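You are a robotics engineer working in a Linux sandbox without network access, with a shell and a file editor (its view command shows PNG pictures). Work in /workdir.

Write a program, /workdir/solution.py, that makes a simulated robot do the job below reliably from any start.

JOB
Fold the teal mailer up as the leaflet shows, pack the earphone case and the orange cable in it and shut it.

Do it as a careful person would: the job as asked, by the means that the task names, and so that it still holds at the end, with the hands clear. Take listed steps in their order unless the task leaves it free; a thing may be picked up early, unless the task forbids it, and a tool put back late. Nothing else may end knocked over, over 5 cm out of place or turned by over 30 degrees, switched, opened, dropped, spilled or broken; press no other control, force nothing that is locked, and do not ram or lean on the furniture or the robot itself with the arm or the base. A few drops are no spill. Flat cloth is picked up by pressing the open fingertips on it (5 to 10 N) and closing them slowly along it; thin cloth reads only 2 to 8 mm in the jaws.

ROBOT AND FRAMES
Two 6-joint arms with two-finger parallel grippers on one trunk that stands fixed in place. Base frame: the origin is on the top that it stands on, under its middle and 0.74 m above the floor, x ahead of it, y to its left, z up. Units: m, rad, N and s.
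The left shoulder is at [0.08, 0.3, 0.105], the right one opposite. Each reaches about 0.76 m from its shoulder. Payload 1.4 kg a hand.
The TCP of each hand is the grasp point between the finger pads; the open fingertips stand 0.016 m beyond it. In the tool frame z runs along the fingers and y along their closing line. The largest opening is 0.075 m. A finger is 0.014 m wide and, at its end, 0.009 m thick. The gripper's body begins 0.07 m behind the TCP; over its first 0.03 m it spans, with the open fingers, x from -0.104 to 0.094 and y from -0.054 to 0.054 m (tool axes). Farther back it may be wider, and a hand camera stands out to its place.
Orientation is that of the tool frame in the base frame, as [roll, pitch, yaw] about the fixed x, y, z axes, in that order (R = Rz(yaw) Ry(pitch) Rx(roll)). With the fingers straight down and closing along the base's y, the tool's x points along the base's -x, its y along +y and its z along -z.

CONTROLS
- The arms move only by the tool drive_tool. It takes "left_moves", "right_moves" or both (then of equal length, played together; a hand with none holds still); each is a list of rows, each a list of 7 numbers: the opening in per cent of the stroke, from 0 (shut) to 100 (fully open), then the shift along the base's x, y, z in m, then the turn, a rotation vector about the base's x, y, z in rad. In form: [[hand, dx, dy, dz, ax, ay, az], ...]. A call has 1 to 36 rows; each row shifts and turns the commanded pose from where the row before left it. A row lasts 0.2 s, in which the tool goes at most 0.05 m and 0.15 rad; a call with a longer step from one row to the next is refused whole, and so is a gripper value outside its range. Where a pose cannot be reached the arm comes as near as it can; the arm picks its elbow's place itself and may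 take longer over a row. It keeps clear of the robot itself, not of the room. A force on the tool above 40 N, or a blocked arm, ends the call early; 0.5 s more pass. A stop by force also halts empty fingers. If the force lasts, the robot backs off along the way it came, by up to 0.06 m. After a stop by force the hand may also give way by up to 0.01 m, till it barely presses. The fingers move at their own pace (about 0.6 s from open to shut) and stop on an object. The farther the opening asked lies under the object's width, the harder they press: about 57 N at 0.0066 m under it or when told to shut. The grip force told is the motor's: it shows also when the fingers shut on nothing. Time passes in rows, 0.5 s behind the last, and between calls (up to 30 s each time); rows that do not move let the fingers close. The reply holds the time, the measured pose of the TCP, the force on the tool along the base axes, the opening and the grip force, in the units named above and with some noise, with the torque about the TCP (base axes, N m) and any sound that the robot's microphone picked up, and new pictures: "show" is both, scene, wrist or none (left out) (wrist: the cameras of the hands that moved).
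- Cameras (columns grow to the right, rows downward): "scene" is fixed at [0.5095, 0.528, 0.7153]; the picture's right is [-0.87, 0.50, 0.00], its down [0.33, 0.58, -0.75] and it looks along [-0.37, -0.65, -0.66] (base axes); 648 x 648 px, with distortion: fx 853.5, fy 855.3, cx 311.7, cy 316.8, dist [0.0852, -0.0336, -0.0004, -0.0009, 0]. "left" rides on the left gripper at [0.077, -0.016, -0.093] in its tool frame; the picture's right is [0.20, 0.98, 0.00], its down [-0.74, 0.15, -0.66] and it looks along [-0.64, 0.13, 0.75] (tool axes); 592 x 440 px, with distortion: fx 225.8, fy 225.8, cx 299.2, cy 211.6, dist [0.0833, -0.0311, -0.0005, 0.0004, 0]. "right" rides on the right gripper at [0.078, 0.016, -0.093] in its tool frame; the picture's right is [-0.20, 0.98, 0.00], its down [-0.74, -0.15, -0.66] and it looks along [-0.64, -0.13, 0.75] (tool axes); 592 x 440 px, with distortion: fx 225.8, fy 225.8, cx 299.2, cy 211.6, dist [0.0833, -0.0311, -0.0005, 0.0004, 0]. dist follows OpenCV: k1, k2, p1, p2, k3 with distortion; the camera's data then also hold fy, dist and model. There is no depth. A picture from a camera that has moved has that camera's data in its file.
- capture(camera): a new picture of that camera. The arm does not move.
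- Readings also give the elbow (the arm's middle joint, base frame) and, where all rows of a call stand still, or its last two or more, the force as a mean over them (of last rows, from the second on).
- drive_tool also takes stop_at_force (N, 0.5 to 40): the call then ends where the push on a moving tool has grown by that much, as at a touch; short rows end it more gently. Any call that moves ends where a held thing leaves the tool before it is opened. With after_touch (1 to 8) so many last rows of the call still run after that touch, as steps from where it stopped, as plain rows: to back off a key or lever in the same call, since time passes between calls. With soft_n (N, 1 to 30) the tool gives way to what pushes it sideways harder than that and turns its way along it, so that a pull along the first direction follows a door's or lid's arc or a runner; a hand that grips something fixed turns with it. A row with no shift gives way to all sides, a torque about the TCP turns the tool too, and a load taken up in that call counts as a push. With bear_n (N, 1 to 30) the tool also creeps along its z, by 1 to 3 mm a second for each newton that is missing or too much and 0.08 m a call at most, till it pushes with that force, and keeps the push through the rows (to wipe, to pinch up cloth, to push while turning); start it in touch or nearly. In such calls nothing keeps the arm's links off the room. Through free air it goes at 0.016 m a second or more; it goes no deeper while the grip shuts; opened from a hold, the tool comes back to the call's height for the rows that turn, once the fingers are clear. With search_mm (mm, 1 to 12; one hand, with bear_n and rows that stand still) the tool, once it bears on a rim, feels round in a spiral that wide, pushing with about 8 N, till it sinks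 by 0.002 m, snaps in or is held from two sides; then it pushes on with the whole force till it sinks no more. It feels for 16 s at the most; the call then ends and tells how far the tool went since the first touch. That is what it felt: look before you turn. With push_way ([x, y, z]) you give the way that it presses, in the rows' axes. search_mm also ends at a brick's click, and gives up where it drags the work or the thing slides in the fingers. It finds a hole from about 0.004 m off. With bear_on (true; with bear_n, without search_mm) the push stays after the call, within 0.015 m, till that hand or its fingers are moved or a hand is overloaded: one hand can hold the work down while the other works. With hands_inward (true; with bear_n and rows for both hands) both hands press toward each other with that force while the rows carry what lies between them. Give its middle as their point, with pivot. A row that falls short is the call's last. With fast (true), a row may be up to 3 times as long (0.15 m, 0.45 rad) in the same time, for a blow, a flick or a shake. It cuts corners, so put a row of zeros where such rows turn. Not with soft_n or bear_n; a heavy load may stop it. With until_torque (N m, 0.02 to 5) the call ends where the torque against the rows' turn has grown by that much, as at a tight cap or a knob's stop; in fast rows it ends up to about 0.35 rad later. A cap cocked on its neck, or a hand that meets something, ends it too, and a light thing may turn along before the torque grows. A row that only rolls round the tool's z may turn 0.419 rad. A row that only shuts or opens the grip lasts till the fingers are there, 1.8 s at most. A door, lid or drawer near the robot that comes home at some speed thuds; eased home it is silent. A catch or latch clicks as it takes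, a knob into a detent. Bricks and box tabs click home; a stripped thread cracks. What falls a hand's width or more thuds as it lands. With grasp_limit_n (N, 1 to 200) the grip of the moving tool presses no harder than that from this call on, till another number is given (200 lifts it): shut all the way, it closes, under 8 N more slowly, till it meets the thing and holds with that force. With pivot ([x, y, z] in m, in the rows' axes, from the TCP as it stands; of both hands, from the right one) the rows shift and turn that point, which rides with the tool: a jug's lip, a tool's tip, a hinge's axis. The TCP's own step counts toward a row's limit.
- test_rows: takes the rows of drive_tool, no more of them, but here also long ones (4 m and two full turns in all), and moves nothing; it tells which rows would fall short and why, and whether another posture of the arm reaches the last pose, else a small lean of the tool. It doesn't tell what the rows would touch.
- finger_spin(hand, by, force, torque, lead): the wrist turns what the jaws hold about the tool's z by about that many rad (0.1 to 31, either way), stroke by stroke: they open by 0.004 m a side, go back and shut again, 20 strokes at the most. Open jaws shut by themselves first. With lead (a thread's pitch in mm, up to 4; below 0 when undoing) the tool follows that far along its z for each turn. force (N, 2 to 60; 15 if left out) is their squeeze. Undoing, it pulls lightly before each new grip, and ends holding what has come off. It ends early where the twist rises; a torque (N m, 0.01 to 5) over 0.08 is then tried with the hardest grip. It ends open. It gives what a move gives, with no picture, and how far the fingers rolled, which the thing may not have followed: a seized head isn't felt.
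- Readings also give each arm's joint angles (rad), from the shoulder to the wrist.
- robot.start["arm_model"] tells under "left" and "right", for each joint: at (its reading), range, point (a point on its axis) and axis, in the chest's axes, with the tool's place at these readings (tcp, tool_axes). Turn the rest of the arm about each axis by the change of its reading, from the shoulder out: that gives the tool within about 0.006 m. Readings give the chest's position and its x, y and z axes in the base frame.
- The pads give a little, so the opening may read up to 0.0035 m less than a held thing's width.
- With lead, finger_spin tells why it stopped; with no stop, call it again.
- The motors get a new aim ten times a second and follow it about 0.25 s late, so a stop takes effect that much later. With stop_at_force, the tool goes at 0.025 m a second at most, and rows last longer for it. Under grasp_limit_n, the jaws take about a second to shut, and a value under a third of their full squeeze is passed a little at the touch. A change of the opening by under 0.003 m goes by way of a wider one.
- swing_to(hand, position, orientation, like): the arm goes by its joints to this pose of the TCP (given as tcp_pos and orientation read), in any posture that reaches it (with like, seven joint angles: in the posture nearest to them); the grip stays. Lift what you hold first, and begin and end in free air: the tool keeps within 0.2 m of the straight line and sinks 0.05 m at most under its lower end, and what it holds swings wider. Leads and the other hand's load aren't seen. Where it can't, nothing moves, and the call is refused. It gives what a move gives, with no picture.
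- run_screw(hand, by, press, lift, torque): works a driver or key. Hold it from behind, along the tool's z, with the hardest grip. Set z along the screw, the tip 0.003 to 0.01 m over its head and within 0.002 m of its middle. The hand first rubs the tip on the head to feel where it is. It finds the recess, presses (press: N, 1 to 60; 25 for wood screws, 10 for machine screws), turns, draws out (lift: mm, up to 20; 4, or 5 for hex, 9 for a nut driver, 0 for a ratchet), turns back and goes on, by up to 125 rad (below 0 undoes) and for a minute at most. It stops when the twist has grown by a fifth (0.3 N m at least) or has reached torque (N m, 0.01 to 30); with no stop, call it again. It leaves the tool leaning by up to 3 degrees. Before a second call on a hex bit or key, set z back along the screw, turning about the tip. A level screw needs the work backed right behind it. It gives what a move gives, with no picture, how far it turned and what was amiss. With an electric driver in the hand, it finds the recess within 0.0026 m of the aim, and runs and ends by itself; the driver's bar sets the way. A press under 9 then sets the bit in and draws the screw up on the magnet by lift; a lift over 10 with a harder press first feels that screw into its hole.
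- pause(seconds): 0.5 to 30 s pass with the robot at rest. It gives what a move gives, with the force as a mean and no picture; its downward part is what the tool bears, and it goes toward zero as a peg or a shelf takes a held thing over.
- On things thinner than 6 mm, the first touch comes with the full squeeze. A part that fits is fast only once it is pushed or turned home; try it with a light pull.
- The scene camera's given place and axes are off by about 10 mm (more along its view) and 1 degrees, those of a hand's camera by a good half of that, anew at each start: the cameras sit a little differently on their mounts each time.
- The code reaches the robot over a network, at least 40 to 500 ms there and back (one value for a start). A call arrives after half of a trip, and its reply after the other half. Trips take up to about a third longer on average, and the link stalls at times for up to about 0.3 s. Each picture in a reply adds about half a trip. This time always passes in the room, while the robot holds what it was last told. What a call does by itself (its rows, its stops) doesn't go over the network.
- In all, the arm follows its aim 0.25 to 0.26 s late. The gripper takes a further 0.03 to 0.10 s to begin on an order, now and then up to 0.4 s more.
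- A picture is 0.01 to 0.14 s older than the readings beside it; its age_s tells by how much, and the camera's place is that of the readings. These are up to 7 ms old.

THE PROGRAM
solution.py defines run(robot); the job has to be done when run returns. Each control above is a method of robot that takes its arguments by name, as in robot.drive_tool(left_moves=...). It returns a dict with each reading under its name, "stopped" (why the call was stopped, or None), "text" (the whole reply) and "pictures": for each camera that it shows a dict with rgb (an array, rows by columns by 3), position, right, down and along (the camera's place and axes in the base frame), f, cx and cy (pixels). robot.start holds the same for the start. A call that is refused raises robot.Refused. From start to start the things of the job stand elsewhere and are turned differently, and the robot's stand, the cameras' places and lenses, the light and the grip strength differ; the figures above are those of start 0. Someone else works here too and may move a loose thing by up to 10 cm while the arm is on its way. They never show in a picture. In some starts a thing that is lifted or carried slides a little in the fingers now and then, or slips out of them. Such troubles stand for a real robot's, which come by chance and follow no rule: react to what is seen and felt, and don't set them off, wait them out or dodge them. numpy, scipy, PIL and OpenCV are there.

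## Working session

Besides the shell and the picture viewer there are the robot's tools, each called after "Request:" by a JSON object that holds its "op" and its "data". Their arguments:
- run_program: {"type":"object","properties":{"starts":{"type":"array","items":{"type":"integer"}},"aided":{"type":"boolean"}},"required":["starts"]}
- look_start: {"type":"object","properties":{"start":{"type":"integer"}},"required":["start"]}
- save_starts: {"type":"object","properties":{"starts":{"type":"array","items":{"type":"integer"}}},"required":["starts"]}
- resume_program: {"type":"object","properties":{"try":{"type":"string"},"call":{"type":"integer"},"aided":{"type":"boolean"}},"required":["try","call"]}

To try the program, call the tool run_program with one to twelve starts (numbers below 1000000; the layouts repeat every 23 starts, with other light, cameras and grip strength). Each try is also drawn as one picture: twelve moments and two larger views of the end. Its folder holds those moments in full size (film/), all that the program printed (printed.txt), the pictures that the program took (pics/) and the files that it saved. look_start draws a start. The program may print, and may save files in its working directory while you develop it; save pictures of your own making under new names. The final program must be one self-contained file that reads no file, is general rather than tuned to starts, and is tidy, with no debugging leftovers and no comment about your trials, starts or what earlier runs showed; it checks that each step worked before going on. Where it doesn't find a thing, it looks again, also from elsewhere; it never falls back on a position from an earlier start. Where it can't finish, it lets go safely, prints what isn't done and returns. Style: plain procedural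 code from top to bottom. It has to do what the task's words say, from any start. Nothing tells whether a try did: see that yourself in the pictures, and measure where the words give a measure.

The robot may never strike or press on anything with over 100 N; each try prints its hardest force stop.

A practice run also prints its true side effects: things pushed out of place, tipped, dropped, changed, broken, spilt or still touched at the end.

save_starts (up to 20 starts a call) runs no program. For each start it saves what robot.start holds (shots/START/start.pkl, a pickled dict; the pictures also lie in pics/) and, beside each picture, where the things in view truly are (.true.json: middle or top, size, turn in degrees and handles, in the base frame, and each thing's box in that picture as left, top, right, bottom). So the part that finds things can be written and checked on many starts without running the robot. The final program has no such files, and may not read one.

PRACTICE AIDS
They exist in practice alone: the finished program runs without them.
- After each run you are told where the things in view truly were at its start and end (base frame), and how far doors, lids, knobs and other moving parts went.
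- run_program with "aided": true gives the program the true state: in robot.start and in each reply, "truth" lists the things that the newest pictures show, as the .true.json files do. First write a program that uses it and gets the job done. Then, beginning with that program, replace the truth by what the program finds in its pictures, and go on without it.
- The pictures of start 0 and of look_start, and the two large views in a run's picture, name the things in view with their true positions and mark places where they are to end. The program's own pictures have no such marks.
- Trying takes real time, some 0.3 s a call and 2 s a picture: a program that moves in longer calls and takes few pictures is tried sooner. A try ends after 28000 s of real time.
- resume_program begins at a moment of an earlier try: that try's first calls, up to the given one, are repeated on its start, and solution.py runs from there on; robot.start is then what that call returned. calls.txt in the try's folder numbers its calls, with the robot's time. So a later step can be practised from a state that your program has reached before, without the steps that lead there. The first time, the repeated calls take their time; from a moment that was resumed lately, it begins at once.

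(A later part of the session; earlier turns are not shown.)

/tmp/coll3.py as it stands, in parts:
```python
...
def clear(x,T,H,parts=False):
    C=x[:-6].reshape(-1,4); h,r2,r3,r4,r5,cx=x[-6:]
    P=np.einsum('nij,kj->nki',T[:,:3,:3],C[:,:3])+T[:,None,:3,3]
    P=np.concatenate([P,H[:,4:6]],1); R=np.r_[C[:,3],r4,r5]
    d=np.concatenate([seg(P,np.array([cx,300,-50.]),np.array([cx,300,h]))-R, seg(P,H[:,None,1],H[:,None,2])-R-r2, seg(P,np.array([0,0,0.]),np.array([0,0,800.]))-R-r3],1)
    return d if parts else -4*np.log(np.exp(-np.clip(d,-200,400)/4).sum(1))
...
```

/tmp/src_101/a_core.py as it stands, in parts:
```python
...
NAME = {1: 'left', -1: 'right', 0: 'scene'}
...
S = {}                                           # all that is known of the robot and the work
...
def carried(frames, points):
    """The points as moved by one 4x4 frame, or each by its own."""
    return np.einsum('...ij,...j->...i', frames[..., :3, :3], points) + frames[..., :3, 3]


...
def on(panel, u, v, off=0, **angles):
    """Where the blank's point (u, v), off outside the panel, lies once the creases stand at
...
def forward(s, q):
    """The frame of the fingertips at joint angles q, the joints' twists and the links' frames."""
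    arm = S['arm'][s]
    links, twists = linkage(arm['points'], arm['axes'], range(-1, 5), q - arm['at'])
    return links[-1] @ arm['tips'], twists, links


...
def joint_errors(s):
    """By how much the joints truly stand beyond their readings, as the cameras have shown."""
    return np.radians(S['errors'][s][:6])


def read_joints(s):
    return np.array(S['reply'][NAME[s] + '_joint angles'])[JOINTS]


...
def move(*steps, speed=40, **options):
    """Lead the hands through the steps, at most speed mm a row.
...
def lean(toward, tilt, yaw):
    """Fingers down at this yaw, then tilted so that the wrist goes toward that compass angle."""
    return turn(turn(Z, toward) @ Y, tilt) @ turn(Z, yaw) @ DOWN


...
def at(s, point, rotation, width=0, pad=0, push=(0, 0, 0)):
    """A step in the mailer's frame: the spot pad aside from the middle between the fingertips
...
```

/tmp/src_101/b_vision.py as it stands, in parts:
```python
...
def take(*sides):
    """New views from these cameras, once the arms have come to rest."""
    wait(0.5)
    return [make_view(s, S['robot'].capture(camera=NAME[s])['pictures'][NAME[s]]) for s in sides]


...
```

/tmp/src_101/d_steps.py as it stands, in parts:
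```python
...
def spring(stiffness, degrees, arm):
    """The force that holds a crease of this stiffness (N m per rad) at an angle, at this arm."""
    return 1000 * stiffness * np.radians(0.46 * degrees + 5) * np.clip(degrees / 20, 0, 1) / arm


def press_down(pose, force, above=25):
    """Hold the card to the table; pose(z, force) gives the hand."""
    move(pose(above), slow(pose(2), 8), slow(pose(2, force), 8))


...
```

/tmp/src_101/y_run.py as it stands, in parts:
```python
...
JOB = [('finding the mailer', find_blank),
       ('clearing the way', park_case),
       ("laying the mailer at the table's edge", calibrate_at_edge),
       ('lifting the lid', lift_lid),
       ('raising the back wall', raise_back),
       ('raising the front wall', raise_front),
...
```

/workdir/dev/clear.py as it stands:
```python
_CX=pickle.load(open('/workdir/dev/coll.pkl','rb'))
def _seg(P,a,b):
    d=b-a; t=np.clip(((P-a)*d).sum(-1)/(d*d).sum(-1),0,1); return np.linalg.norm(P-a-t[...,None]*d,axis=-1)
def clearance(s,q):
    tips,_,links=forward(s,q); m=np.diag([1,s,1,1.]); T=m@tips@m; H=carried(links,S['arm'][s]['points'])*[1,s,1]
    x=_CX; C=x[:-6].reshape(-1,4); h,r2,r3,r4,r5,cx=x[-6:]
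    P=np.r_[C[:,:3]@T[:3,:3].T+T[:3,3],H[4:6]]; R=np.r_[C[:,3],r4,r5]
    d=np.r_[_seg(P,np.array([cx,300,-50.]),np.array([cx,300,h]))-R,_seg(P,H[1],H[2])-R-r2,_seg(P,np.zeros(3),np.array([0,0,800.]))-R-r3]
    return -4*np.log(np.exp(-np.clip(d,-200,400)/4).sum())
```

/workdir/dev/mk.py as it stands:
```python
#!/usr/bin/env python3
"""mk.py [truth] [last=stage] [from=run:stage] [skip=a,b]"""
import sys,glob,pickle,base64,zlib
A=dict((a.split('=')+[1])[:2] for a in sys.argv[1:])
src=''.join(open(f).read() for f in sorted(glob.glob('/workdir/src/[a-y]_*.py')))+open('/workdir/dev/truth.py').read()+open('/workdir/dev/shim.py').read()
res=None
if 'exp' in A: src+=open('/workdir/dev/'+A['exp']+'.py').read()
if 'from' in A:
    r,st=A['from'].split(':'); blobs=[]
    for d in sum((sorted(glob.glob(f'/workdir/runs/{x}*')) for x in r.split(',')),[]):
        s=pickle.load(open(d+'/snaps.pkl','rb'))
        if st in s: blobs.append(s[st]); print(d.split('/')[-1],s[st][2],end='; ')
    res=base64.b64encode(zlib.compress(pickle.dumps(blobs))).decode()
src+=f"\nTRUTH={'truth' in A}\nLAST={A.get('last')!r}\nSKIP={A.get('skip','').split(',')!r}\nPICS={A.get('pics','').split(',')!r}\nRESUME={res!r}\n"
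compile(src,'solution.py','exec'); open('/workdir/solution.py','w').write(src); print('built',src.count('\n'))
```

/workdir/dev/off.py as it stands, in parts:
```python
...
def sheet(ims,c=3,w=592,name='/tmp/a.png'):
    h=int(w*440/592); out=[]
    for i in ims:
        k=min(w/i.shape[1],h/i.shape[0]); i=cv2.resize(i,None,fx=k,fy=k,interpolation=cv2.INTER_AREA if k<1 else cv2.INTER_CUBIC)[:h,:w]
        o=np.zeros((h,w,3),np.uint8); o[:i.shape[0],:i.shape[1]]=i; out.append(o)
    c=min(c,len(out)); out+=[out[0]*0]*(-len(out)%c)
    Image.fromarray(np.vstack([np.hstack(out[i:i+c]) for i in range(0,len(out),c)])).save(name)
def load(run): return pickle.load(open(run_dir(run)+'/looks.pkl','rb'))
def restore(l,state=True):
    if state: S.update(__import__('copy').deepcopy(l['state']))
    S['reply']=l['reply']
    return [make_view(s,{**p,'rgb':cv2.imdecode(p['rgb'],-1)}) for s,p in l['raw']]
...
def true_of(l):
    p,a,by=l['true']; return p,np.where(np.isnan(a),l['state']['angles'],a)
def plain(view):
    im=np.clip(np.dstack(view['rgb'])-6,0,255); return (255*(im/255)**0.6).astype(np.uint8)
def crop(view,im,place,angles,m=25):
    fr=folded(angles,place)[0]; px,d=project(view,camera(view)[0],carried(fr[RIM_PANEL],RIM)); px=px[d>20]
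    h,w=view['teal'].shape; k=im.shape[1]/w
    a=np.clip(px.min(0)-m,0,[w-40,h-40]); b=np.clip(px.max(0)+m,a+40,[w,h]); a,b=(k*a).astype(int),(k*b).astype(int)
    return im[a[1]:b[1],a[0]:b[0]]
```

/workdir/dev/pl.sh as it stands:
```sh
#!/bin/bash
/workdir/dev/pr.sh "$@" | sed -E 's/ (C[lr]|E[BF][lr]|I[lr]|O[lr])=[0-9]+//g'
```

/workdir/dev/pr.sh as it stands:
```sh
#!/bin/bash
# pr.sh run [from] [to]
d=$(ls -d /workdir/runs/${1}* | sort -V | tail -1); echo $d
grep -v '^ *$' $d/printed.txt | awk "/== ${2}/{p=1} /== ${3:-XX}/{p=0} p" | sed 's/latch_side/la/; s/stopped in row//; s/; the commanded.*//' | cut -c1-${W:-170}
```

```bash
cd /workdir && cat dev/off.py | head -40; grep -h "LOOK shut_lid:18" runs/09[5-9]*/printed.txt runs/10[01]*/printed.txt | cut -c1-150
```

```text
"""offline helpers for the new program"""
import sys,pickle,glob,json,time,os,numpy as np,cv2
from PIL import Image
np.set_printoptions(precision=1,suppress=True,linewidth=200)
exec(''.join(open(f).read() for f in sorted(glob.glob('/workdir/src/[a-y]_*.py'))))
exec(open('/workdir/dev/truth.py').read())
class Bot: pass
def run_dir(r): return sorted(glob.glob(f'/workdir/runs/{r}*'))[-1]
def start_from(st):
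    b=Bot(); b.start=st; begin(b); S['angles']=np.zeros(len(KEYS))
def draw(view,place=None,angles=None,scale=1):
    im=np.clip(np.dstack(view['rgb'])-6,0,255); im=(255*(im/255)**0.7); im[view['hidden']>0]=im[view['hidden']>0]*0.7+[50,0,50]
    im=cv2.resize(im.astype(np.uint8),None,fx=scale,fy=scale,interpolation=cv2.INTER_CUBIC)
    if place is not False:
        fr=folded(S['angles'] if angles is None else angles,S['place'] if place is None else place)[0]
        r=visible_rim(view,camera(view)[0],fr)
        for p,f in zip(r[2],r[5]): cv2.circle(im,tuple(np.round((p+.5)*scale-.5).astype(int)),1,(255,255,0) if f else (255,0,0),-1)
    return im
def sheet(ims,c=3,w=592,name='/tmp/a.png'):
    h=int(w*440/592); out=[]
    for i in ims:
        k=min(w/i.shape[1],h/i.shape[0]); i=cv2.resize(i,None,fx=k,fy=k,interpolation=cv2.INTER_AREA if k<1 else cv2.INTER_CUBIC)[:h,:w]
        o=np.zeros((h,w,3),np.uint8); o[:i.shape[0],:i.shape[1]]=i; out.append(o)
    c=min(c,len(out)); out+=[out[0]*0]*(-len(out)%c)
    Image.fromarray(np.vstack([np.hstack(out[i:i+c]) for i in range(0,len(out),c)])).save(name)
def load(run): return pickle.load(open(run_dir(run)+'/looks.pkl','rb'))
def restore(l,state=True):
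    if state: S.update(__import__('copy').deepcopy(l['state']))
    S['reply']=l['reply']
    return [make_view(s,{**p,'rgb':cv2.imdecode(p['rgb'],-1)}) for s,p in l['raw']]
def rectify(view,T,u,v,k=6,z=3):
    g=np.moveaxis(np.mgrid[u[0]:u[1]:1/k,v[0]:v[1]:1/k],0,-1); P=carried(T,np.dstack([g,np.full(g.shape[:2],z)]))
    px=project(view,camera(view)[0],P)[0]
    return (255*(np.clip(np.dstack([pick(c,px) for c in view['rgb']])-6,0,255)/255)**0.6).astype(np.uint8)
def true_of(l):
    p,a,by=l['true']; return p,np.where(np.isnan(a),l['state']['angles'],a)
def plain(view):
    im=np.clip(np.dstack(view['rgb'])-6,0,255); return (255*(im/255)**0.6).astype(np.uint8)
def crop(view,im,place,angles,m=25):
    fr=folded(angles,place)[0]; px,d=project(view,camera(view)[0],carried(fr[RIM_PANEL],RIM)); px=px[d>20]
[446] LOOK shut_lid:18 293,-13,-8 Cl=87 Cr=84 F=86 L=54 Ol=90 Or=90 T=22 Wl=103 Wr=103 || off 0,-1,0 Cl=-9 [0.82]
[449] LOOK shut_lid:18 282,3,0 B=90 Cl=87 Cr=84 EFl=90 EFr=90 F=84 Il=93 Ir=95 L=93 Ol=90 Or=90 T=86 Wl=103 Wr=103 || off 0,-2,0 Cl=-9 T=10 [0.75]
[556] LOOK shut_lid:18 295,8,2 B=87 Cl=86 Cr=84 EFl=90 EFr=90 F=84 Il=94 Ir=96 L=95 Ol=90 Or=90 T=84 || off 1,1,0  [0.78]
[484] LOOK shut_lid:18 308,6,1 B=87 Cl=79 Cr=81 EBl=90 EBr=90 EFl=83 EFr=90 F=85 Il=95 Ir=94 L=91 Ol=91 Or=89 T=81 Wl=104 Wr=108 [0.84]
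[553] LOOK shut_lid:18 270,0,0 B=92 Cl=76 Cr=81 EBl=90 EBr=84 EFl=89 EFr=80 F=87 Il=95 Ir=94 L=85 Ol=88 Or=90 T=88 Wl=100 Wr=100 [0.78]
[491] LOOK shut_lid:18 311,16,-3 B=87 Cl=88 Cr=82 EFl=90 EFr=90 F=84 Il=92 Ir=97 L=95 Ol=90 Or=90 T=84 Wl=103 || off 0,-1,0 Cl=-9 [0.76]
[494] LOOK shut_lid:18 301,4,4 B=86 Cl=79 Cr=80 EBl=90 EBr=91 EFl=90 EFr=89 F=85 Il=97 Ir=94 L=91 Ol=84 Or=89 T=88 Wl=104 Wr=96 [0.74]
[467] LOOK shut_lid:18 294,11,7 B=89 Cl=88 Cr=84 EFl=90 EFr=90 F=84 Il=92 Ir=95 L=93 Ol=90 Or=90 T=86 Wl=103 || off 0,1,-1 Cl=-11 [0.73]
[508] LOOK shut_lid:18 294,6,7 B=88 Cl=86 Cr=86 EFl=90 EFr=90 F=84 Il=93 Ir=94 L=94 Ol=90 Or=90 T=85 Wr=103 || off 0,-1,0  [0.8]
[479] LOOK shut_lid:18 306,18,8 B=88 Cl=77 Cr=81 EBl=90 EBr=90 EFl=89 EFr=89 F=85 Il=95 Ir=95 L=89 Ol=88 Or=89 T=92 Wl=100 Wr=108 [0.84]
[496] LOOK shut_lid:18 303,12,8 B=88 Cl=76 Cr=81 EBl=90 EBr=90 EFl=88 EFr=86 F=85 Il=94 Ir=95 L=89 Ol=88 Or=85 T=84 Wl=104 Wr=100 [0.85]
[477] LOOK shut_lid:18 305,8,-1 B=89 Cl=78 Cr=79 EBl=90 EBr=90 EFl=89 EFr=80 F=85 Il=95 Ir=95 L=89 Ol=90 Or=91 T=85 Wl=104 Wr=100 [0.82]
[481] LOOK shut_lid:18 302,20,3 B=88 Cl=80 Cr=79 EBl=81 EBr=90 EFl=82 EFr=89 F=85 Il=95 Ir=95 L=89 Ol=87 Or=89 T=84 Wl=108 Wr=100 [0.87]
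[481] LOOK shut_lid:18 308,10,0 B=86 Cl=81 Cr=83 EFl=90 EFr=90 F=83 Il=98 Ir=96 L=97 Ol=90 Or=90 T=82 || off 1,1,0  [0.77]
[492] LOOK shut_lid:18 299,7,-6 B=87 Cl=85 Cr=84 EFl=90 EFr=90 F=84 Il=94 Ir=95 L=95 Ol=90 Or=90 T=84 || off -1,0,0  [0.82]
[515] LOOK shut_lid:18 285,6,-2 B=91 Cl=86 Cr=83 EFl=90 EFr=90 F=84 Il=93 Ir=96 L=91 Ol=90 Or=90 T=88 || off 1,0,0 L=-8 [0.72]
[479] LOOK shut_lid:18 294,28,4 B=89 Cl=84 Cr=82 EFl=90 EFr=90 F=83 Il=95 Ir=98 L=93 Ol=90 Or=90 T=86 Wl=103 || off 2,1,1 Cl=-9 [0.83]
[467] LOOK shut_lid:18 288,3,2 B=89 Cl=85 Cr=82 EFl=90 EFr=90 F=84 Il=94 Ir=97 L=94 Ol=90 Or=90 T=85 Wl=103 || off 0,0,0 Cl=-11 L=-11 [0.81]
[515] LOOK shut_lid:18 311,12,4 B=86 Cl=84 Cr=84 EFl=90 EFr=90 F=84 Il=96 Ir=95 L=97 Ol=90 Or=90 T=82 Wr=103 || off 0,1,-1  [0.81]
[478] LOOK shut_lid:18 298,13,2 B=86 Cl=87 Cr=84 EFl=90 EFr=89 F=84 Il=92 Ir=95 L=96 Ol=90 Or=90 T=83 Wl=103 || off 0,0,-1 EFl=-12 L=-8 [0.85]
[484] LOOK shut_lid:18 299,7,3 B=93 Cl=78 Cr=80 EBl=86 EBr=90 EFl=78 EFr=90 F=85 Il=94 Ir=94 L=84 Ol=91 Or=89 T=92 Wl=100 Wr=100 [0.89]
[482] LOOK shut_lid:18 308,4,3 B=87 Cl=86 Cr=85 EFl=90 EFr=90 F=84 Il=93 Ir=94 L=95 Ol=90 Or=90 T=84 Wl=103 Wr=103 || off 1,1,0 EFl=-10 T=16 Wl=-15 [0
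```

```bash
cd /workdir && cat src/b_vision.py src/c_find.py
```

```text
# ---------------------------------------------------------------- pictures

def sample_blank():
    """A map of the flat blank (2 cells a mm), points along the panels' rims and points on them."""
    chart = np.full((840, 940), -1, np.int8)
    rim = []
    for k, (_, _, _, outline) in enumerate(PANELS.values()):
        corners = np.array(outline, float)
        cv2.fillPoly(chart, [np.round(16 * (corners[:, ::-1] + [235, 295])).astype(np.int32)], k, shift=3)
        sense = np.sign(cv2.contourArea(corners.astype(np.float32), True))
        for a, b in zip(corners, np.roll(corners, -1, 0)):
            length = np.linalg.norm(b - a)
            count = max(1, int(length / 4))
            outward = sense * np.array([b[1] - a[1], a[0] - b[0]]) / length
            rim += [(k, *(a + (b - a) * (i + 0.5) / count), 0, *outward, 0) for i in range(count)]
    cells = np.mgrid[10:840:28, 8:940:28].reshape(2, -1).T
    cells = cells[chart[tuple(cells.T)] >= 0]
    rim = np.array(rim)
    return (chart, rim[:, 0].astype(int), rim[:, 1:4], rim[:, 4:],
            chart[tuple(cells.T)], np.c_[cells / 2 - [295, 235], np.full(len(cells), CARD / 2)])


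CHART, RIM_PANEL, RIM, RIM_OUTWARD, SPOT_PANEL, SPOTS = sample_blank()
CUT = CHART[tuple(np.round(2 * ((RIM + 2 * RIM_OUTWARD)[:, :2] + [295, 235])).astype(int).T)] < 0
FOLLOWS = np.eye(len(KEYS), dtype=bool)          # [a, b]: panel a moves with the crease of b
for _child, _parent in enumerate(PARENTS[1:], 1):
    FOLLOWS[_child] |= FOLLOWS[_parent]
CORNERS = np.array([(*corner, CARD / 2) for panel in PANELS.values() for corner in panel[3]])
CORNER_PANEL = np.repeat(range(len(KEYS)), [len(panel[3]) for panel in PANELS.values()])
CUBE = np.array([(x, y, z) for x in (-1, 1) for y in (-1, 1) for z in (-1, 1)])


def make_view(s, picture):
    """A picture without its distortion, with colour maps and the readings that go with it."""
    lens = np.array([[picture['f'], 0, picture['cx']], [0, picture.get('fy', picture['f']), picture['cy']], [0, 0, 1]])
    rgb = cv2.undistort(picture['rgb'], lens, np.array(picture.get('dist', np.zeros(5)), float))
    red, green, blue = cv2.split(cv2.GaussianBlur(rgb.astype(np.float32), (0, 0), 0.7) + 6)
    axes = Rotation.from_matrix(np.c_[picture['right'], picture['down'], picture['along']]).as_matrix()
    view = dict(side=s, lens=lens, camera=frame(axes, 1000 * np.array(picture['position'])), rgb=(red, green, blue),
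                teal=np.log(green / red) - 2 * np.maximum(0, np.log(blue / green) - 0.15),
                joints={h: read_joints(h) for h in (1, -1)}, widths={h: read_width(h) for h in (1, -1)})
    view['hidden'] = robot_mask(view) | cv2.dilate(np.uint8(rgb.max(2) == 0), np.ones((7, 7)))
    return view


def take(*sides):
    """New views from these cameras, once the arms have come to rest."""
    wait(0.5)
    return [make_view(s, S['robot'].capture(camera=NAME[s])['pictures'][NAME[s]]) for s in sides]


def camera(view, errors=None, slack=0):
    """The camera's true frame, and how it moves with each joint's error and with those of its mount."""
    s = view['side']
    errors = S['errors'][s] if errors is None else errors
    pose = view['camera'] @ frame(Rotation.from_rotvec(np.radians(errors[9:])).as_matrix(), errors[6:9])
    twists = np.zeros((6, 6))
    if s:
        tips, twists, _ = forward(s, view['joints'][s] + np.radians(errors[:6] + slack))
        pose = tips @ np.linalg.inv(forward(s, view['joints'][s])[0]) @ pose
    axes = pose[:3, :3].T
    return pose, np.r_[np.radians(twists), np.c_[axes, 0 * axes], np.radians(np.c_[np.cross(pose[:3, 3], axes), axes])]


def project(view, pose, points):
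    """The pixels of points, and their depths."""
    seen = (points - pose[:3, 3]) @ pose[:3, :3] @ view['lens'].T
    return seen[..., :2] / np.maximum(seen[..., 2:], 1), seen[..., 2]


def pick(image, pixels, outside=0):
    """The image's values at these pixels."""
    if not pixels.size:
        return np.zeros(pixels.shape[:-1])
    flat = np.clip(pixels, -9, 9999).reshape(-1, pixels.shape[-2], 2).astype(np.float32)
    values = cv2.remap(image, flat, None, cv2.INTER_LINEAR, borderMode=cv2.BORDER_CONSTANT, borderValue=outside)
    return values.reshape(pixels.shape[:-1])


def robot_mask(view):
    """Where the robot itself may stand in the picture."""
    finger = np.array([(7, 0, -1), (7, 4, -1), (-7, 0, -1), (-7, 4, -1), (8, 12, -28),
                       (10, 0, -84), (10, 20, -84), (-62, 0, -84), (-62, 20, -84)])
    solids = [CUBE * [42, 42, 40] + [0, 0, 40], CUBE * [20, 20, 400] + [0, 0, 400]]
    for s in (1, -1):
        tips, _, links = forward(s, view['joints'][s] + joint_errors(s))
        parts = [(finger + [0, view['widths'][s] / 2, 0]) * [1, side, 1] for side in (1, -1)]
        parts.append(CUBE * [36, 54, 20] + [-18, 0, -105])
        if s != view['side']:
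            parts += [CUBE * [55, 20, 22] + [45, -16 * s, -125], CUBE * [32, 32, 45] + [0, 0, -140]]
            hubs = carried(links, S['arm'][s]['points'])
            solids += [np.r_[a + 30 * CUBE, b + 30 * CUBE] for a, b in zip(hubs, hubs[1:])]
        solids += [carried(tips, part) for part in parts]
    mask, pose = np.zeros(view['teal'].shape, np.uint8), camera(view)[0]
    for solid in solids:
        pixels, depths = project(view, pose, solid)
        if (depths > 10).sum() > 2:
            cv2.fillConvexPoly(mask, cv2.convexHull(pixels[depths > 10].astype(np.int32)), 1)
    return cv2.dilate(mask, np.ones((11, 11)))


def first_hit(frames, eye, points):
    """How far along the way from the eye to each point the mailer is first met (1 is at the point)."""
    eyes = np.einsum('kji,kj->ki', frames[:, :3, :3], eye - frames[:, :3, 3])
    ways = (points - eye) @ frames[:, :3, :3]
    shares = (CARD * (eyes[:, 2:] > CARD / 2) - eyes[:, 2:]) / (ways[..., 2] + 1e-9)
    cells = 2 * (eyes[:, None, :2] + shares[..., None] * ways[..., :2] + [295, 235])
    cells = np.clip(np.round(cells), 0, np.array(CHART.shape) - 1).astype(int)
    met = (CHART[cells[..., 0], cells[..., 1]] == np.arange(len(frames))[:, None]) & (shares > 0)
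    return np.where(met, shares, np.inf).min(0)


def visible_rim(view, pose, frames):
    """The rim points in sight: panel, place, pixel, the picture's outward direction there,
    pixels a mm along the rim, and whether no card lies behind."""
    eye, parts = pose[:3, 3], frames[RIM_PANEL]
    upper = np.einsum('kj,kj->k', frames[:, :3, 2], eye - frames[:, :3, 3]) > CARD / 2
    points = carried(parts, RIM + np.outer(upper[RIM_PANEL], CARD * Z))
    outward = np.einsum('nij,nj->ni', parts[:, :3, :3], RIM_OUTWARD)
    along = np.cross(parts[:, :3, 2], outward)
    pixels, depths = project(view, pose, points)
    across = (project(view, pose, points + along)[0] - pixels)[:, ::-1] * [1, -1]
    scale = np.linalg.norm(across, axis=1) + 1e-9
    spread = ((project(view, pose, points + outward)[0] - pixels) * across).sum(1) / scale
    i = np.flatnonzero((depths > 25) & (np.abs(spread) > 0.08) & (pick(view['hidden'], pixels, 1) == 0))
    hits = first_hit(frames, eye, points[i] - outward[i])
    i = i[(hits > 0.99) & np.isfinite(hits)]
    aside = np.cross(points[i] - eye, along[i])
    aside *= (np.sign((aside * outward[i]).sum(1)) / np.linalg.norm(aside, axis=1))[:, None]
    free = np.isinf(first_hit(frames, eye, points[i] + aside * np.maximum(2, 3 * depths[i, None] / view['lens'][0, 0])))
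    return RIM_PANEL[i], points[i], pixels[i], across[i] * (np.sign(spread) / scale)[i, None], scale[i], free


def find_edges(view, pixels, across, reach):
    """How many pixels beyond each rim point the teal ends, and whether it does within reach."""
    offsets = np.arange(-reach - 3, reach + 4.)
    lines = pixels[:, None] + offsets[:, None] * across[:, None]
    teal = pick(view['teal'], lines) > 0.4
    level = pick(view['rgb'][1] - view['rgb'][0], lines)
    fall = level[:, :-2] - level[:, 2:]
    ends = teal[:, :-6] & ~teal[:, 6:] & (pick(view['hidden'], lines, 1)[:, 3:-3] == 0)
    score = ends * np.clip(fall[:, 2:-2] / np.maximum(level[:, :-6] + 8, 8), 0, 1) * (1 - np.abs(offsets[3:-3]) / (2 * reach))
    best, n = score.argmax(1), np.arange(len(pixels))
    before, peak, after = fall[n, best + 1], fall[n, best + 2], fall[n, best + 3]
    fine = np.clip((before - after) / np.minimum(2 * (before - 2 * peak + after), -1e-3), -1, 1)
    return offsets[best + 3] + fine, score[n, best] > 0.1


def fit(views, doubt, reaches=(18, 12, 8, 5, 4, 4), learn=False):
    """Bring the mailer's place and creases to where the views show them; doubt is by how many
    degrees each crease may be off. With learn, the errors of joints and mounts are kept too.
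    Returns the share of the mailer's outline that is found where it should be."""
    n, sides = 3 + len(KEYS), list(NAME)
    prior = np.r_[S['place'], S['angles'], *S['errors'].values(), np.zeros(6 * len(views))]
    weights = np.diag(np.r_[30, 30, 10, np.maximum(doubt, 0.01), np.ones(36), np.full(6 * len(views), 0.2)] ** -2.)
    weights[n:n + 36, n:n + 36] = S['certainty']
    x = prior.copy()
    for reach in reaches:
        frames, hinges = folded(x[3:n], x[:3])
        whole = np.array([[1, 0, 0, 0, 0, 0], [0, 1, 0, 0, 0, 0], np.radians([x[1], -x[0], 0, 0, 0, 1])])
        slopes, misses, trusts, expected = [], [], [], 1e-9
        for k, view in enumerate(views):
            own, play = n + 12 * sides.index(view['side']), n + 36 + 6 * k
            pose, twists = camera(view, x[own:own + 12], x[play:play + 6])
            panel, points, pixels, across, scale, free = visible_rim(view, pose, frames)
            miss, found = find_edges(view, pixels, across, reach)
            pull = np.stack([((project(view, pose, points + 0.1 * e)[0] - pixels) * across).sum(1) / 0.1 for e in (X, Y, Z)], 1)
            wrench = np.c_[pull, np.cross(points, pull)]
            slope = np.zeros((len(points), len(x)))
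            slope[:, :3] = wrench @ whole.T
            slope[:, 3:n] = np.radians(wrench @ hinges.T) * FOLLOWS[panel]
            slope[:, own:own + 12] = -wrench @ twists.T
            slope[:, play:play + 6] = slope[:, own:own + 6]
            trust, used = np.minimum(1, scale / 1.5), found & free
            slopes.append(slope[used]), misses.append(miss[used]), trusts.append(trust[used])
            expected += trust[free].sum()
        slope, miss, trust = np.concatenate(slopes), np.concatenate(misses), np.concatenate(trusts)
        change, spread = np.zeros(len(x)), max(reach / 5, 0.8)
        for _ in range(6):
            weight = trust / (1 + ((miss - slope @ change) / spread) ** 2) / (2 * spread) ** 2
            certainty = slope.T @ (slope * weight[:, None]) + weights
            change = np.linalg.solve(certainty, slope.T @ (weight * miss) + weights @ (prior - x))
        x += change
    S.update(place=x[:3], angles=x[3:n])
    if learn:
        S['errors'] = dict(zip(sides, x[n:n + 36].reshape(3, 12)))
        S['certainty'] = np.linalg.inv(np.linalg.inv(certainty)[n:n + 36, n:n + 36])
    return trust[np.abs(miss - slope @ change) < 1.5].sum() / expected


def evidence(view):
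    """1 where the picture is teal, 0 where the robot may hide the mailer, -1 elsewhere."""
    return cv2.GaussianBlur(np.where(view['teal'] > 0.4, 1, view['hidden'] - 1.).astype(np.float32), (0, 0), 3)


def silhouette(view, pose, frames):
    """The mailer's shape in the picture, at a quarter of its size."""
    shape = np.zeros(np.array(view['teal'].shape) // 4, np.uint8)
    seen = (carried(frames[CORNER_PANEL], CORNERS) - pose[:3, 3]) @ pose[:3, :3] @ view['lens'].T
    for corners in np.split(seen, np.flatnonzero(np.diff(CORNER_PANEL)) + 1):
        if corners[:, 2].min() < 15:
            shares = np.linspace(0, 1, 12)[:, None]
            corners = (corners[:, None] + shares * (np.roll(corners, -1, 0) - corners)[:, None]).reshape(-1, 3)
            corners = corners[corners[:, 2] >= 15]
        if len(corners) > 2:
            cv2.fillPoly(shape, [(4 * (corners[:, :2] / corners[:, 2:] - 1.5)).astype(np.int32)], 1, shift=4)
    return shape


def cut_edge(view, pose, frames, panel, lines):
    """How well the panel's cut edge lies on the thin pale lines of the picture."""
    own, eye = CUT & (RIM_PANEL == panel), pose[:3, 3]
    points = carried(frames[panel], RIM[own] + CARD / 2 * Z)
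    outward, sight = RIM_OUTWARD[own] @ frames[panel, :3, :3].T, eye - points
    pixels, depths = project(view, pose, points)
    facing = (outward * sight).sum(1) > 0.25 * np.linalg.norm(sight, axis=1)
    return pick(lines, pixels[facing & (depths > 25) & (first_hit(frames, eye, points + outward) > 0.98)]).sum()


def pale_lines(view):
    """Up to 1 on thin pale lines within the teal, a little below 0 on plain teal."""
    closed = cv2.morphologyEx(view['teal'], cv2.MORPH_CLOSE, np.ones((7, 7)))
    lines = cv2.dilate(np.clip((closed - view['teal']) / 0.25, 0, 1), np.ones((3, 3)))
    return cv2.GaussianBlur(((lines - 0.3) * (closed > 0.4) * (view['hidden'] == 0)).astype(np.float32), (0, 0), 1)


def match(views, starts, doubt):
    """From each start (place and creases), climb to where the mailer's shape covers the teal
    best, and keep the best; then try all angles of the doubtful flaps. Returns the share of
    the teal that this explains."""
    maps = [cv2.resize(evidence(view), None, fx=0.25, fy=0.25, interpolation=cv2.INTER_AREA) for view in views]
    maps = [teal / max(teal[teal > 0].sum(), 600) for teal in maps]
    poses = [camera(view)[0] for view in views]
    spread = np.r_[20, 20, 8, doubt]
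    loose = np.flatnonzero(spread > 4)

    def worth(x):
        frames = folded(x[3:], x[:3])[0]
        covered = sum((teal * silhouette(view, pose, frames)).sum() for view, pose, teal in zip(views, poses, maps))
        return covered - 0.006 * np.log1p(((x - starts[0])[loose] / spread[loose]) ** 2).sum()

    ends = []
    for x in starts:
        best = worth(x)
        for size in (1.6, 0.8, 0.8, 0.4, 0.4, 0.2):
            for k in loose:
                for step in np.outer([1, -1], size * spread[k] * np.eye(len(x))[k]):
                    while (gain := worth(x + step) - best) > 0:
                        x, best = x + step, best + gain
        ends.append((best, x))
    x = max(ends, key=lambda end: end[0])[1]
    lines = [pale_lines(view) for view in views]
    for flap in set(loose[3:] - 3) - set(PARENTS) - {index('inner', 1), index('inner', -1)}:
        trials = [np.where(np.arange(len(x)) == 3 + flap, degrees, x) for degrees in range(-84, 174, 4)]
        x = max(trials, key=lambda x: worth(x) + 0.003 * sum(
            cut_edge(view, pose, folded(x[3:], x[:3])[0], flap, line) for view, pose, line in zip(views, poses, lines)))
    S.update(place=x[:3], angles=x[3:])
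    return worth(x) / (sum(teal[teal > 0].sum() for teal in maps) + 1e-9)


def search(views, centre, spans, steps):
    """Put the mailer at that place of a grid where it covers the most teal."""
    spots = carried(folded(S['angles'])[0][SPOT_PANEL], SPOTS)
    xs, ys, yaws = (c + np.arange(-span, span + 1, step) for c, span, step in zip(centre, spans, steps))
    shifts = np.array([(x, y, 0) for x in xs for y in ys])
    scores = np.zeros((len(yaws), len(shifts)))
    for view in views:
        pose, teal = camera(view)[0], evidence(view)
        for i, yaw in enumerate(yaws):
            scores[i] += pick(teal, project(view, pose, shifts[:, None] + spots @ turn(Z, yaw).T)[0]).sum(1)
    i, j = np.unravel_index(scores.argmax(), scores.shape)
    S['place'] = np.array([*shifts[j, :2], yaws[i]], float)


def judge(views, starts, doubt):
    """Fit the mailer to the views; returns how well they agree with it then, up to 1."""
    covered = match(views, starts, doubt)
    return min(covered, fit(views, doubt, (12, 8, 5, 4, 4)))


def survey(views):
    """Seek the mailer all round its last place, with every crease in doubt that is not latched."""
    doubt = np.array([1. if s in S['latched'] and name != 'wing' else 15 for name, s in KEYS])
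    doubt[0] = 0
    last = np.r_[S['place'], S['angles']]
    search(views, S['place'], (110, 110, 30), (10, 10, 6))
    require(judge(views, [last, np.r_[S['place'], S['angles']]], doubt) > 0.45, 'the mailer is not seen lying as it should')


def interpret(views, side, expected):
    before = np.r_[S['place'], S['angles']]
    doubt = np.array([15. if name == 'wing' else 3 for name, _ in KEYS])
    doubt[0] = 0
    for name, degrees in expected.items():
        for s in [side] if side else [1, -1]:
            S['angles'][index(name, s)], doubt[index(name, s)] = degrees, 15
    if expected.get('tuck', 0) > 105:  # if it has slipped out of the jaws, it has sprung far back
        doubt[index('tuck')] = 50
    after = np.r_[S['place'], S['angles']]
    if judge(views, [after, (before + after) / 2, before] if expected else [after], doubt) < 0.62:
        S.update(place=after[:3], angles=after[3:])
        survey(views)


def look(side=0, **expected):
    """Look at the mailer from where the hands are. The creases named have been worked on and
    should stand at about these angles."""
    S['views'] = take(1, -1, 0)
    interpret(S['views'], side, expected)


def angle(name, s=1):
    return S['angles'][index(name, s)]


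# ---------------------------------------------------------------- the table and the loose things

TABLE = np.moveaxis(np.mgrid[-60:480:2., -700:600:2.], 0, -1)
SIZES = {'earphone case': (62, 46, 20), 'orange cable': (102, 29, 19)}


def from_above(view, image, z, outside=0):
    """The image as a map of the level plane at height z."""
    pixels, depths = project(view, camera(view)[0], np.dstack([TABLE, np.full(TABLE.shape[:2], z)]))
    return np.where(depths > 20, pick(image.astype(np.float32), pixels, outside), outside)


def table_edge(views, axis):
    """The x (axis 0) or y (axis 1) at which the table's pale top meets the wooden strip along its
    front or its left side; inf if that is not in sight."""
    def mapped(view, image):
        return np.moveaxis(from_above(view, image & (view['hidden'] == 0), 0), axis, 0) > 0.5

    cells, places = np.moveaxis(TABLE, axis, 0)[6:-6, :, [axis, 1 - axis]], []
    for view in views:
        red, green, _ = view['rgb']
        strip, top = mapped(view, red > 1.55 * green), mapped(view, (np.abs(np.log(red / green)) < 0.25) & (green > 70))
        meets = top[:-12] & top[3:-9] & ~strip[5:-7] & strip[6:-6] & strip[9:-3] & (np.abs(cells[..., 1]) < 340)
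        places += [place - [1, 30] for place in cells[meets] if place[0] > 220]
    if len(places) < 30:
        return np.inf
    out, along = np.transpose(places)
    lines = [(np.median(out - slope * along), slope) for slope in np.arange(-0.08, 0.081, 0.005)]
    return min(lines, key=lambda line: np.minimum(np.abs(out - line[0] - line[1] * along), 8).mean() + 5 * abs(line[1]))[0]


def spot(thing, views):
    """(x, y, yaw, share in sight) of the thing in the view that shows most of it, or None."""
    length, width, height = SIZES[thing]
    best = None
    for view in views:
        red, green, blue = view['rgb']
        warm, yellow = np.log(red / green), np.log(green / blue)
        top = TABLE[..., 0] < S['edge']
        if thing == 'earphone case':
            coloured = (yellow < -0.22) & (warm > 0.02) & (warm - yellow > 0.42)
        else:
            coloured = (warm > 0.33) & (yellow > 0.45) & (yellow > 0.7 * warm)
            top &= TABLE[..., 1] < S['left edge'] - 15  # the wooden strip has nearly the cable's colour
        layers = [cv2.morphologyEx(np.uint8(from_above(view, coloured, z) > 0.5), cv2.MORPH_CLOSE, np.ones((6, 6)))
                  for z in (0.3 * height, 0.75 * height)]
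        count, labels = cv2.connectedComponents(cv2.morphologyEx(layers[0] & layers[1] & top, cv2.MORPH_OPEN, np.ones((3, 3))))
        for label in range(1, count):
            cells = TABLE[labels == label]
            (x, y), (a, b), yaw = cv2.minAreaRect(cells.astype(np.float32))
            a, b, yaw = (a, b, yaw) if a > b else (b, a, yaw + 90)
            share = 4 * len(cells) / (length * width)
            slant = np.hypot(*(view['camera'][:2, 3] - (x, y))) / view['camera'][2, 3]
            worth = min(share, 0.7) - 0.1 * (view['side'] == 0) - slant / 25
            if share > 0.1 and a < 1.4 * length and b < width + 22 and slant < 2.5 and (not best or worth > best[0]):
                best = worth, np.array([x, y, yaw, share])
```

```bash
cd /workdir && cat > dev/x3.py <<'EOF'

def raise_front():
    def anchor(z, force=0):
        return at(1, (-15, -15, z), lean(92, 30, -90), push=(0, 0, -force))

    def fold(degrees, toward, tilt, arm, off, stiffness=0.45):
        point, way = on('front', 56.5 + arm, 35, off, front=degrees)
        return at(-1, point, lean(toward, tilt, np.interp(degrees, (0, 60), (18, 0))), push=way * spring(stiffness, degrees, arm))

    move(at(-1, (100, 150, 70), lean(100, 35, 0)) | at(1, (30, 100, 40), lean(92, 42, -45)),
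         at(1, (10, 40, 30), lean(92, 33, -82)), at(-1, (138, 50, 20), lean(88, 62, 18)) | anchor(25))
    press_down(anchor, 19)
    move(at(-1, (136, 35, -28), lean(88, 62, 18)), speed=20); take(1,-1,0)
    move(at(-1, (110, 35, -28), lean(74, 64, 18)), speed=20); take(1,-1,0)
    for st in (fold(0, 74, 64, 54, 20), fold(30, 75, 64, 52, 12), fold(60, 75, 62, 50, 8), fold(90, 72, 58, 50, 8)):
        move(st, speed=12); take(1,-1,0)
    raise Done
JOB[5] = ('x', raise_front)
EOF
python3 dev/mk.py from=101_start108,101_start111:front exp=x3
```

```text
101_start108 85; 101_start111 86; built 1793
```

Request:
{"op": "resume_program", "data": {"try": "101_start108", "call": 85, "aided": true}}

```text
start 108: the program ran to its end; ended at 174 s after 32 calls; force stops 0; side effects: parcel is still touched; parcel front is still touched; picture: runs/102_start108/film.png
truly, at the start (base frame, m): teal mailer middle [0.182, -0.076, 0.002], turned 77.0 degrees; earphone case middle [0.148, 0.215, 0.01], turned 98.0 degrees; teal mailer inside top [0.179, -0.075, 0.003], turned 77.0 degrees; orange cable middle [0.228, -0.438, 0.009], turned 178.0 degrees; yellow cloth middle [0.181, -0.615, 0.006]; teal mailer right inner wall middle [0.226, 0.113, 0.002], turned to 0.0 degrees (shut 90.0, open 0.0); blue towel middle [-0.093, -0.617, 0.01]; teal mailer left inner wall middle [0.139, -0.265, 0.002], turned to 0.0 degrees (shut 90.0, open 0.0); teal mailer right front ear middle [0.292, 0.017, 0.002], turned to -0.0 degrees (shut 90.0, open 0.0); teal mailer left wall top middle [0.147, -0.232, 0.002], turned to 0.0 degrees (shut 90.0, open 0.0); teal mailer left front ear middle [0.241, -0.207, 0.002], turned to -0.0 degrees (shut 90.0, open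 0.0); teal mailer left outer wall middle [0.155, -0.198, 0.002], turned to -0.0 degrees (shut 90.0, open 0.0); teal mailer left back ear middle [0.072, -0.169, 0.002], turned to 0.0 degrees (shut 90.0, open 0.0); teal mailer front wall middle [0.268, -0.095, 0.002], turned to 0.0 degrees (shut 90.0, open 0.0)
truly, at the end (base frame, m): teal mailer middle [0.362, 0.02, 0.002], turned 94.0 degrees; earphone case middle [0.215, 0.3, 0.01], turned 99.0 degrees; teal mailer inside top [0.358, 0.019, 0.003], turned 94.0 degrees; teal mailer back wall middle [0.295, 0.015, 0.032], turned to 71.5 degrees (shut 90.0, open 0.0); teal mailer front wall middle [0.426, 0.024, 0.032], turned to 75.3 degrees (shut 90.0, open 0.0); teal mailer left front ear middle [0.433, -0.091, 0.031], turned to -0.8 degrees (shut 90.0, open 0.0); teal mailer left outer wall middle [0.37, -0.105, 0.002], turned to 0.0 degrees (shut 90.0, open 0.0); teal mailer lid middle [0.269, 0.014, 0.114], turned to 1.0 degrees (shut 90.0, open 0.0); teal mailer left back ear middle [0.303, -0.099, 0.03], turned to 0.5 degrees (shut 90.0, open 0.0); teal mailer right back ear middle [0.288, 0.13, 0.03], turned to -0.9 degrees (shut 90.0, open 0.0); teal mailer right outer wall middle [0.353, 0.144, 0.002], turned to 0.0 degrees (shut 90.0, open 0.0); teal mailer right front ear middle [0.419, 0.139, 0.031], turned to -1.3 degrees (shut 90.0, open 0.0); teal mailer left wall top middle [0.372, -0.14, 0.002], turned to 0.0 degrees (shut 90.0, open 0.0); teal mailer left lid wing middle [0.28, -0.091, 0.115], turned to 11.2 degrees (shut 90.0, open 0.0); teal mailer right lid wing middle [0.262, 0.119, 0.114], turned to 0.0 degrees (shut 90.0, open 0.0); teal mailer right wall top middle [0.351, 0.179, 0.002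], turned to 0.7 degrees (shut 90.0, open 0.0)
truly, parts that move: teal mailer right inner wall turns from 90 (shut) to 0 (open) degrees: 0 at the start, 0 to 0 on the way, -0 at the end; teal mailer left inner wall turns from 90 (shut) to 0 (open) degrees: 0 at the start, 0 to 0 on the way, 0 at the end; teal mailer right front ear turns from 90 (shut) to 0 (open) degrees: -0 at the start, -2.4 to -0 on the way, -1.3 at the end; teal mailer left wall top turns from 90 (shut) to 0 (open) degrees: 0 at the start, 0 to 0 on the way, 0 at the end; teal mailer left front ear turns from 90 (shut) to 0 (open) degrees: -0 at the start, -6.5 to -0 on the way, -0.8 at the end; teal mailer left outer wall turns from 90 (shut) to 0 (open) degrees: -0 at the start, -0 to -0 on the way, 0 at the end; teal mailer left back ear turns from 90 (shut) to 0 (open) degrees: 0 at the start, -8.6 to 0.5 on the way, 0.5 at the end; teal mailer front wall turns from 90 (shut) to 0 (open) degrees: 0 at the start, -7.5 to 75.3 on the way, 75.3 at the end
```

```bash
cd /workdir && W=170 dev/pl.sh 102 front | grep -v REACH; cat > /tmp/v3.py <<'EOF'
exec(open('/workdir/dev/off.py').read())
L=load(sys.argv[1]); ims=[]; cams=[int(c) for c in sys.argv[3].split(',')]
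idx=[int(i) for i in sys.argv[2].split(',')]
for i in idx:
    l=L[i]; print(l['n'],l['tag'])
    v=restore(l); p,a=true_of(l)
    for w in v:
        if w['side'] in cams:
            im=plain(w); ims.append(crop(w,im,p,a,60) if w['side']==0 else im)
sheet(ims)
EOF
python3 /tmp/v3.py 102 0,1,2,3,4,5 0
```

```text
/workdir/runs/102_start108
== front 85 t143
[86] raise_front:8 l(-17,-12,25) e(-1,1,0) w0 r(138,-49,21) e(0,-1,1) w0 | 374,24,5  B=72 Wr=11
[87] press_down:2 l(-16,-8,1) e(-1,5,-1) w0 | 374,24,5  
[88] raise_front:11 r(138,-34,-24) e(2,0,4) w0 | 374,24,5  
[93] raise_front:12 r(104,-36,-36) e(-6,-3,-8) w0 | 374,24,5  
[98] raise_front:14 r(113,-34,-33) e(2,-2,-13) w0 | 373,24,4  
[103] raise_front:14 r(110,-33,2) e(0,-2,-13) w0 | 373,24,4  F=29
[108] raise_front:14 r(99,-29,41) e(8,3,1) w0 | 373,24,4  F=55
[113] raise_front:14 r(72,-31,42) e(5,1,-9) w0 | 373,24,4  F=75
END 117 t173 [373.1  24.    4.2] B=72 F=75 Wr=11
92 raise_front:11
97 raise_front:12
102 raise_front:14
107 raise_front:14
112 raise_front:14
117 raise_front:14
```

View /tmp/a.png

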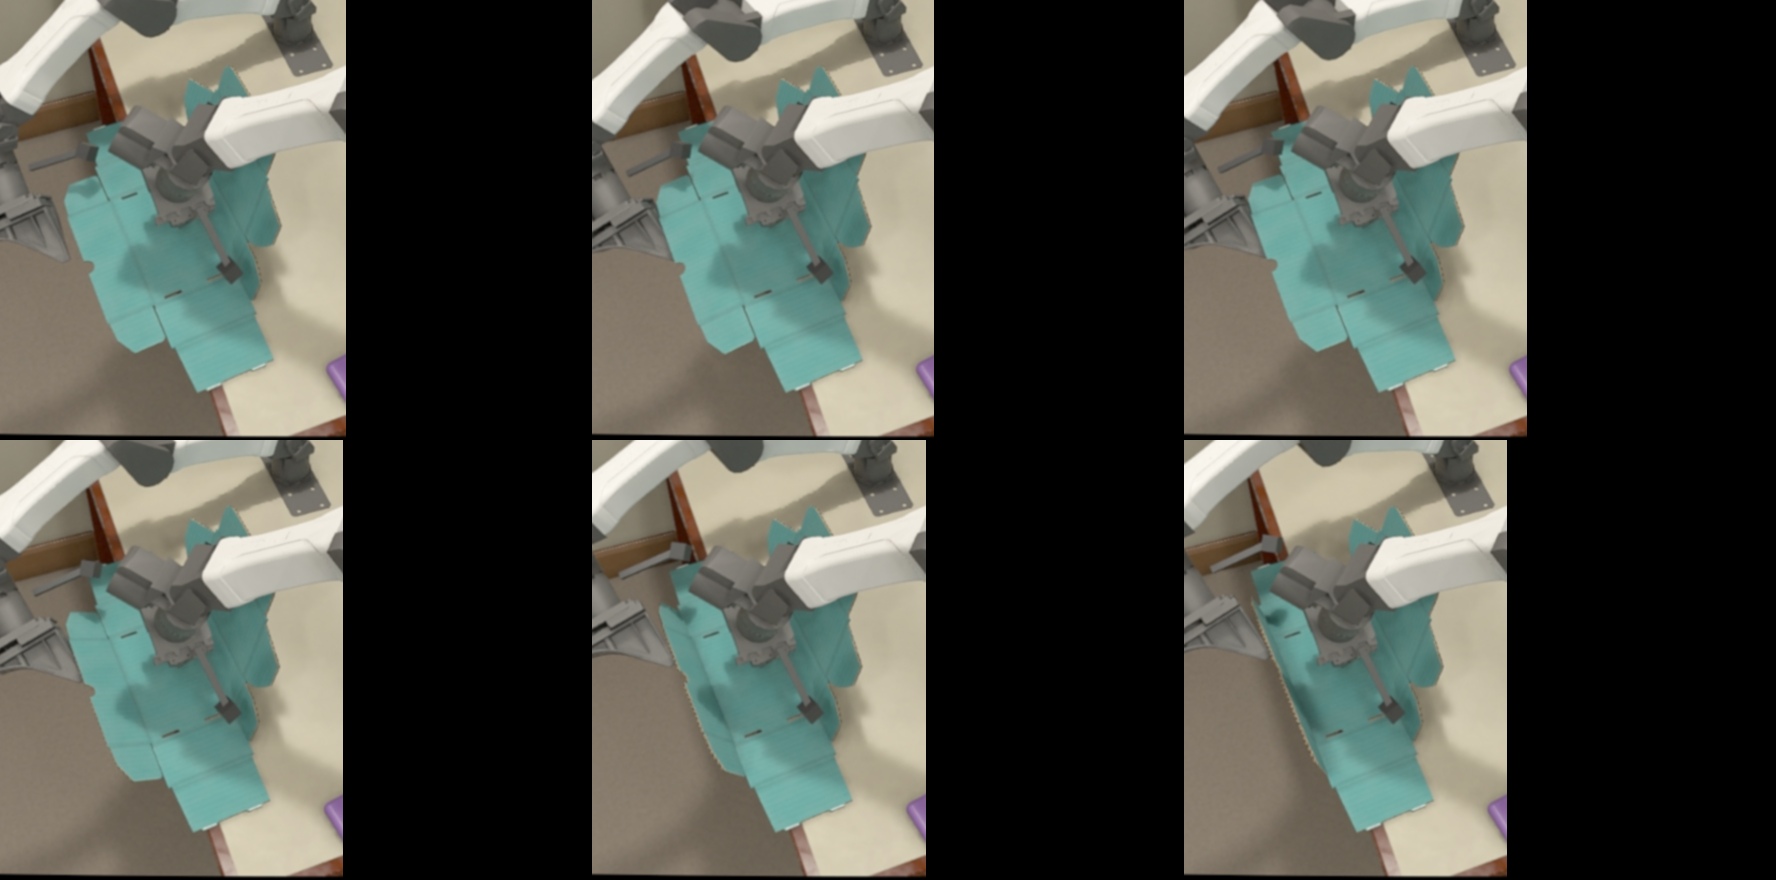

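```bash
cd /workdir && cat > /tmp/j.py <<'EOF'
exec(open('/workdir/dev/off.py').read())
L=load(sys.argv[1]); s=int(sys.argv[2])
for l in L:
    S.update(__import__('copy').deepcopy(l['state'])); S['reply']=l['reply']
    q=read_joints(s); want=S['posture'][s]-joint_errors(s)
    print(l['n'],l['tag'],np.degrees(q),'d',np.degrees(q-want),'F',l['reply'][NAME[s]+'_wrist_force'],'T',l['reply'][NAME[s]+'_wrist_torque'], 'clr')
exec(open('/workdir/dev/clear.py').read())
for l in L:
    S.update(__import__('copy').deepcopy(l['state'])); S['reply']=l['reply']
    print(round(clearance(s,read_joints(s))), carried(forward(s,read_joints(s))[2],S['arm'][s]['points'])[2:].round().tolist())
EOF
python3 /tmp/j.py 102 -1; python3 /tmp/v3.py 102 0,1,2,3,4,5 -1
```

```text
92 raise_front:11 [15.3 72.3 46.6 48.8 31.2 39.1] d [-0.  -0.1 -0.8  0.5  0.1 -0.3] F [0.3, -0.5, 0.9] T [-0.04, -0.03, 0.0] clr
97 raise_front:12 [15.8 88.2 19.9 77.9 28.9 27.4] d [-0.2  1.2 -0.5 -2.5  0.3  0.9] F [9.7, 3.3, -2.7] T [-0.16, 0.15, 0.2] clr
102 raise_front:14 [15.7 87.5 19.  77.7 28.8 27.6] d [-0.3  1.4 -1.3 -2.9  0.3  1.1] F [3.3, 1.7, -1.7] T [0.07, 0.03, 0.07] clr
107 raise_front:14 [16.1 81.8 21.2 80.2 28.6 19.7] d [-0.2  0.4  0.9 -1.5  0.3  0.6] F [4.0, 0.4, -3.7] T [-0.04, 0.02, -0.01] clr
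112 raise_front:14 [17.2 73.8 28.2 81.6 29.5 14. ] d [-0.  -2.2  5.  -5.3 -0.6  0.5] F [-5.7, -2.4, -3.1] T [0.06, -0.09, -0.01] clr
117 raise_front:14 [18.8 68.3 35.  83.7 34.8 12.9] d [ 0.2 -0.   1.3 -3.1  0.5 -0.2] F [-0.3, -2.1, -1.6] T [0.1, -0.02, -0.02] clr
148 [[322.0, -228.0, 185.0], [557.0, -164.0, 119.0], [609.0, -150.0, 55.0], [568.0, -130.0, 29.0]]
106 [[333.0, -222.0, 113.0], [575.0, -154.0, 94.0], [606.0, -145.0, 17.0], [558.0, -127.0, 4.0]]
107 [[333.0, -223.0, 116.0], [576.0, -155.0, 104.0], [608.0, -146.0, 28.0], [561.0, -127.0, 14.0]]
96 [[330.0, -222.0, 142.0], [573.0, -152.0, 146.0], [606.0, -142.0, 70.0], [559.0, -124.0, 55.0]]
90 [[321.0, -219.0, 179.0], [562.0, -144.0, 186.0], [595.0, -134.0, 110.0], [548.0, -117.0, 95.0]]
88 [[311.0, -214.0, 203.0], [550.0, -133.0, 205.0], [578.0, -123.0, 126.0], [530.0, -109.0, 111.0]]
92 raise_front:11
97 raise_front:12
102 raise_front:14
107 raise_front:14
112 raise_front:14
117 raise_front:14
```

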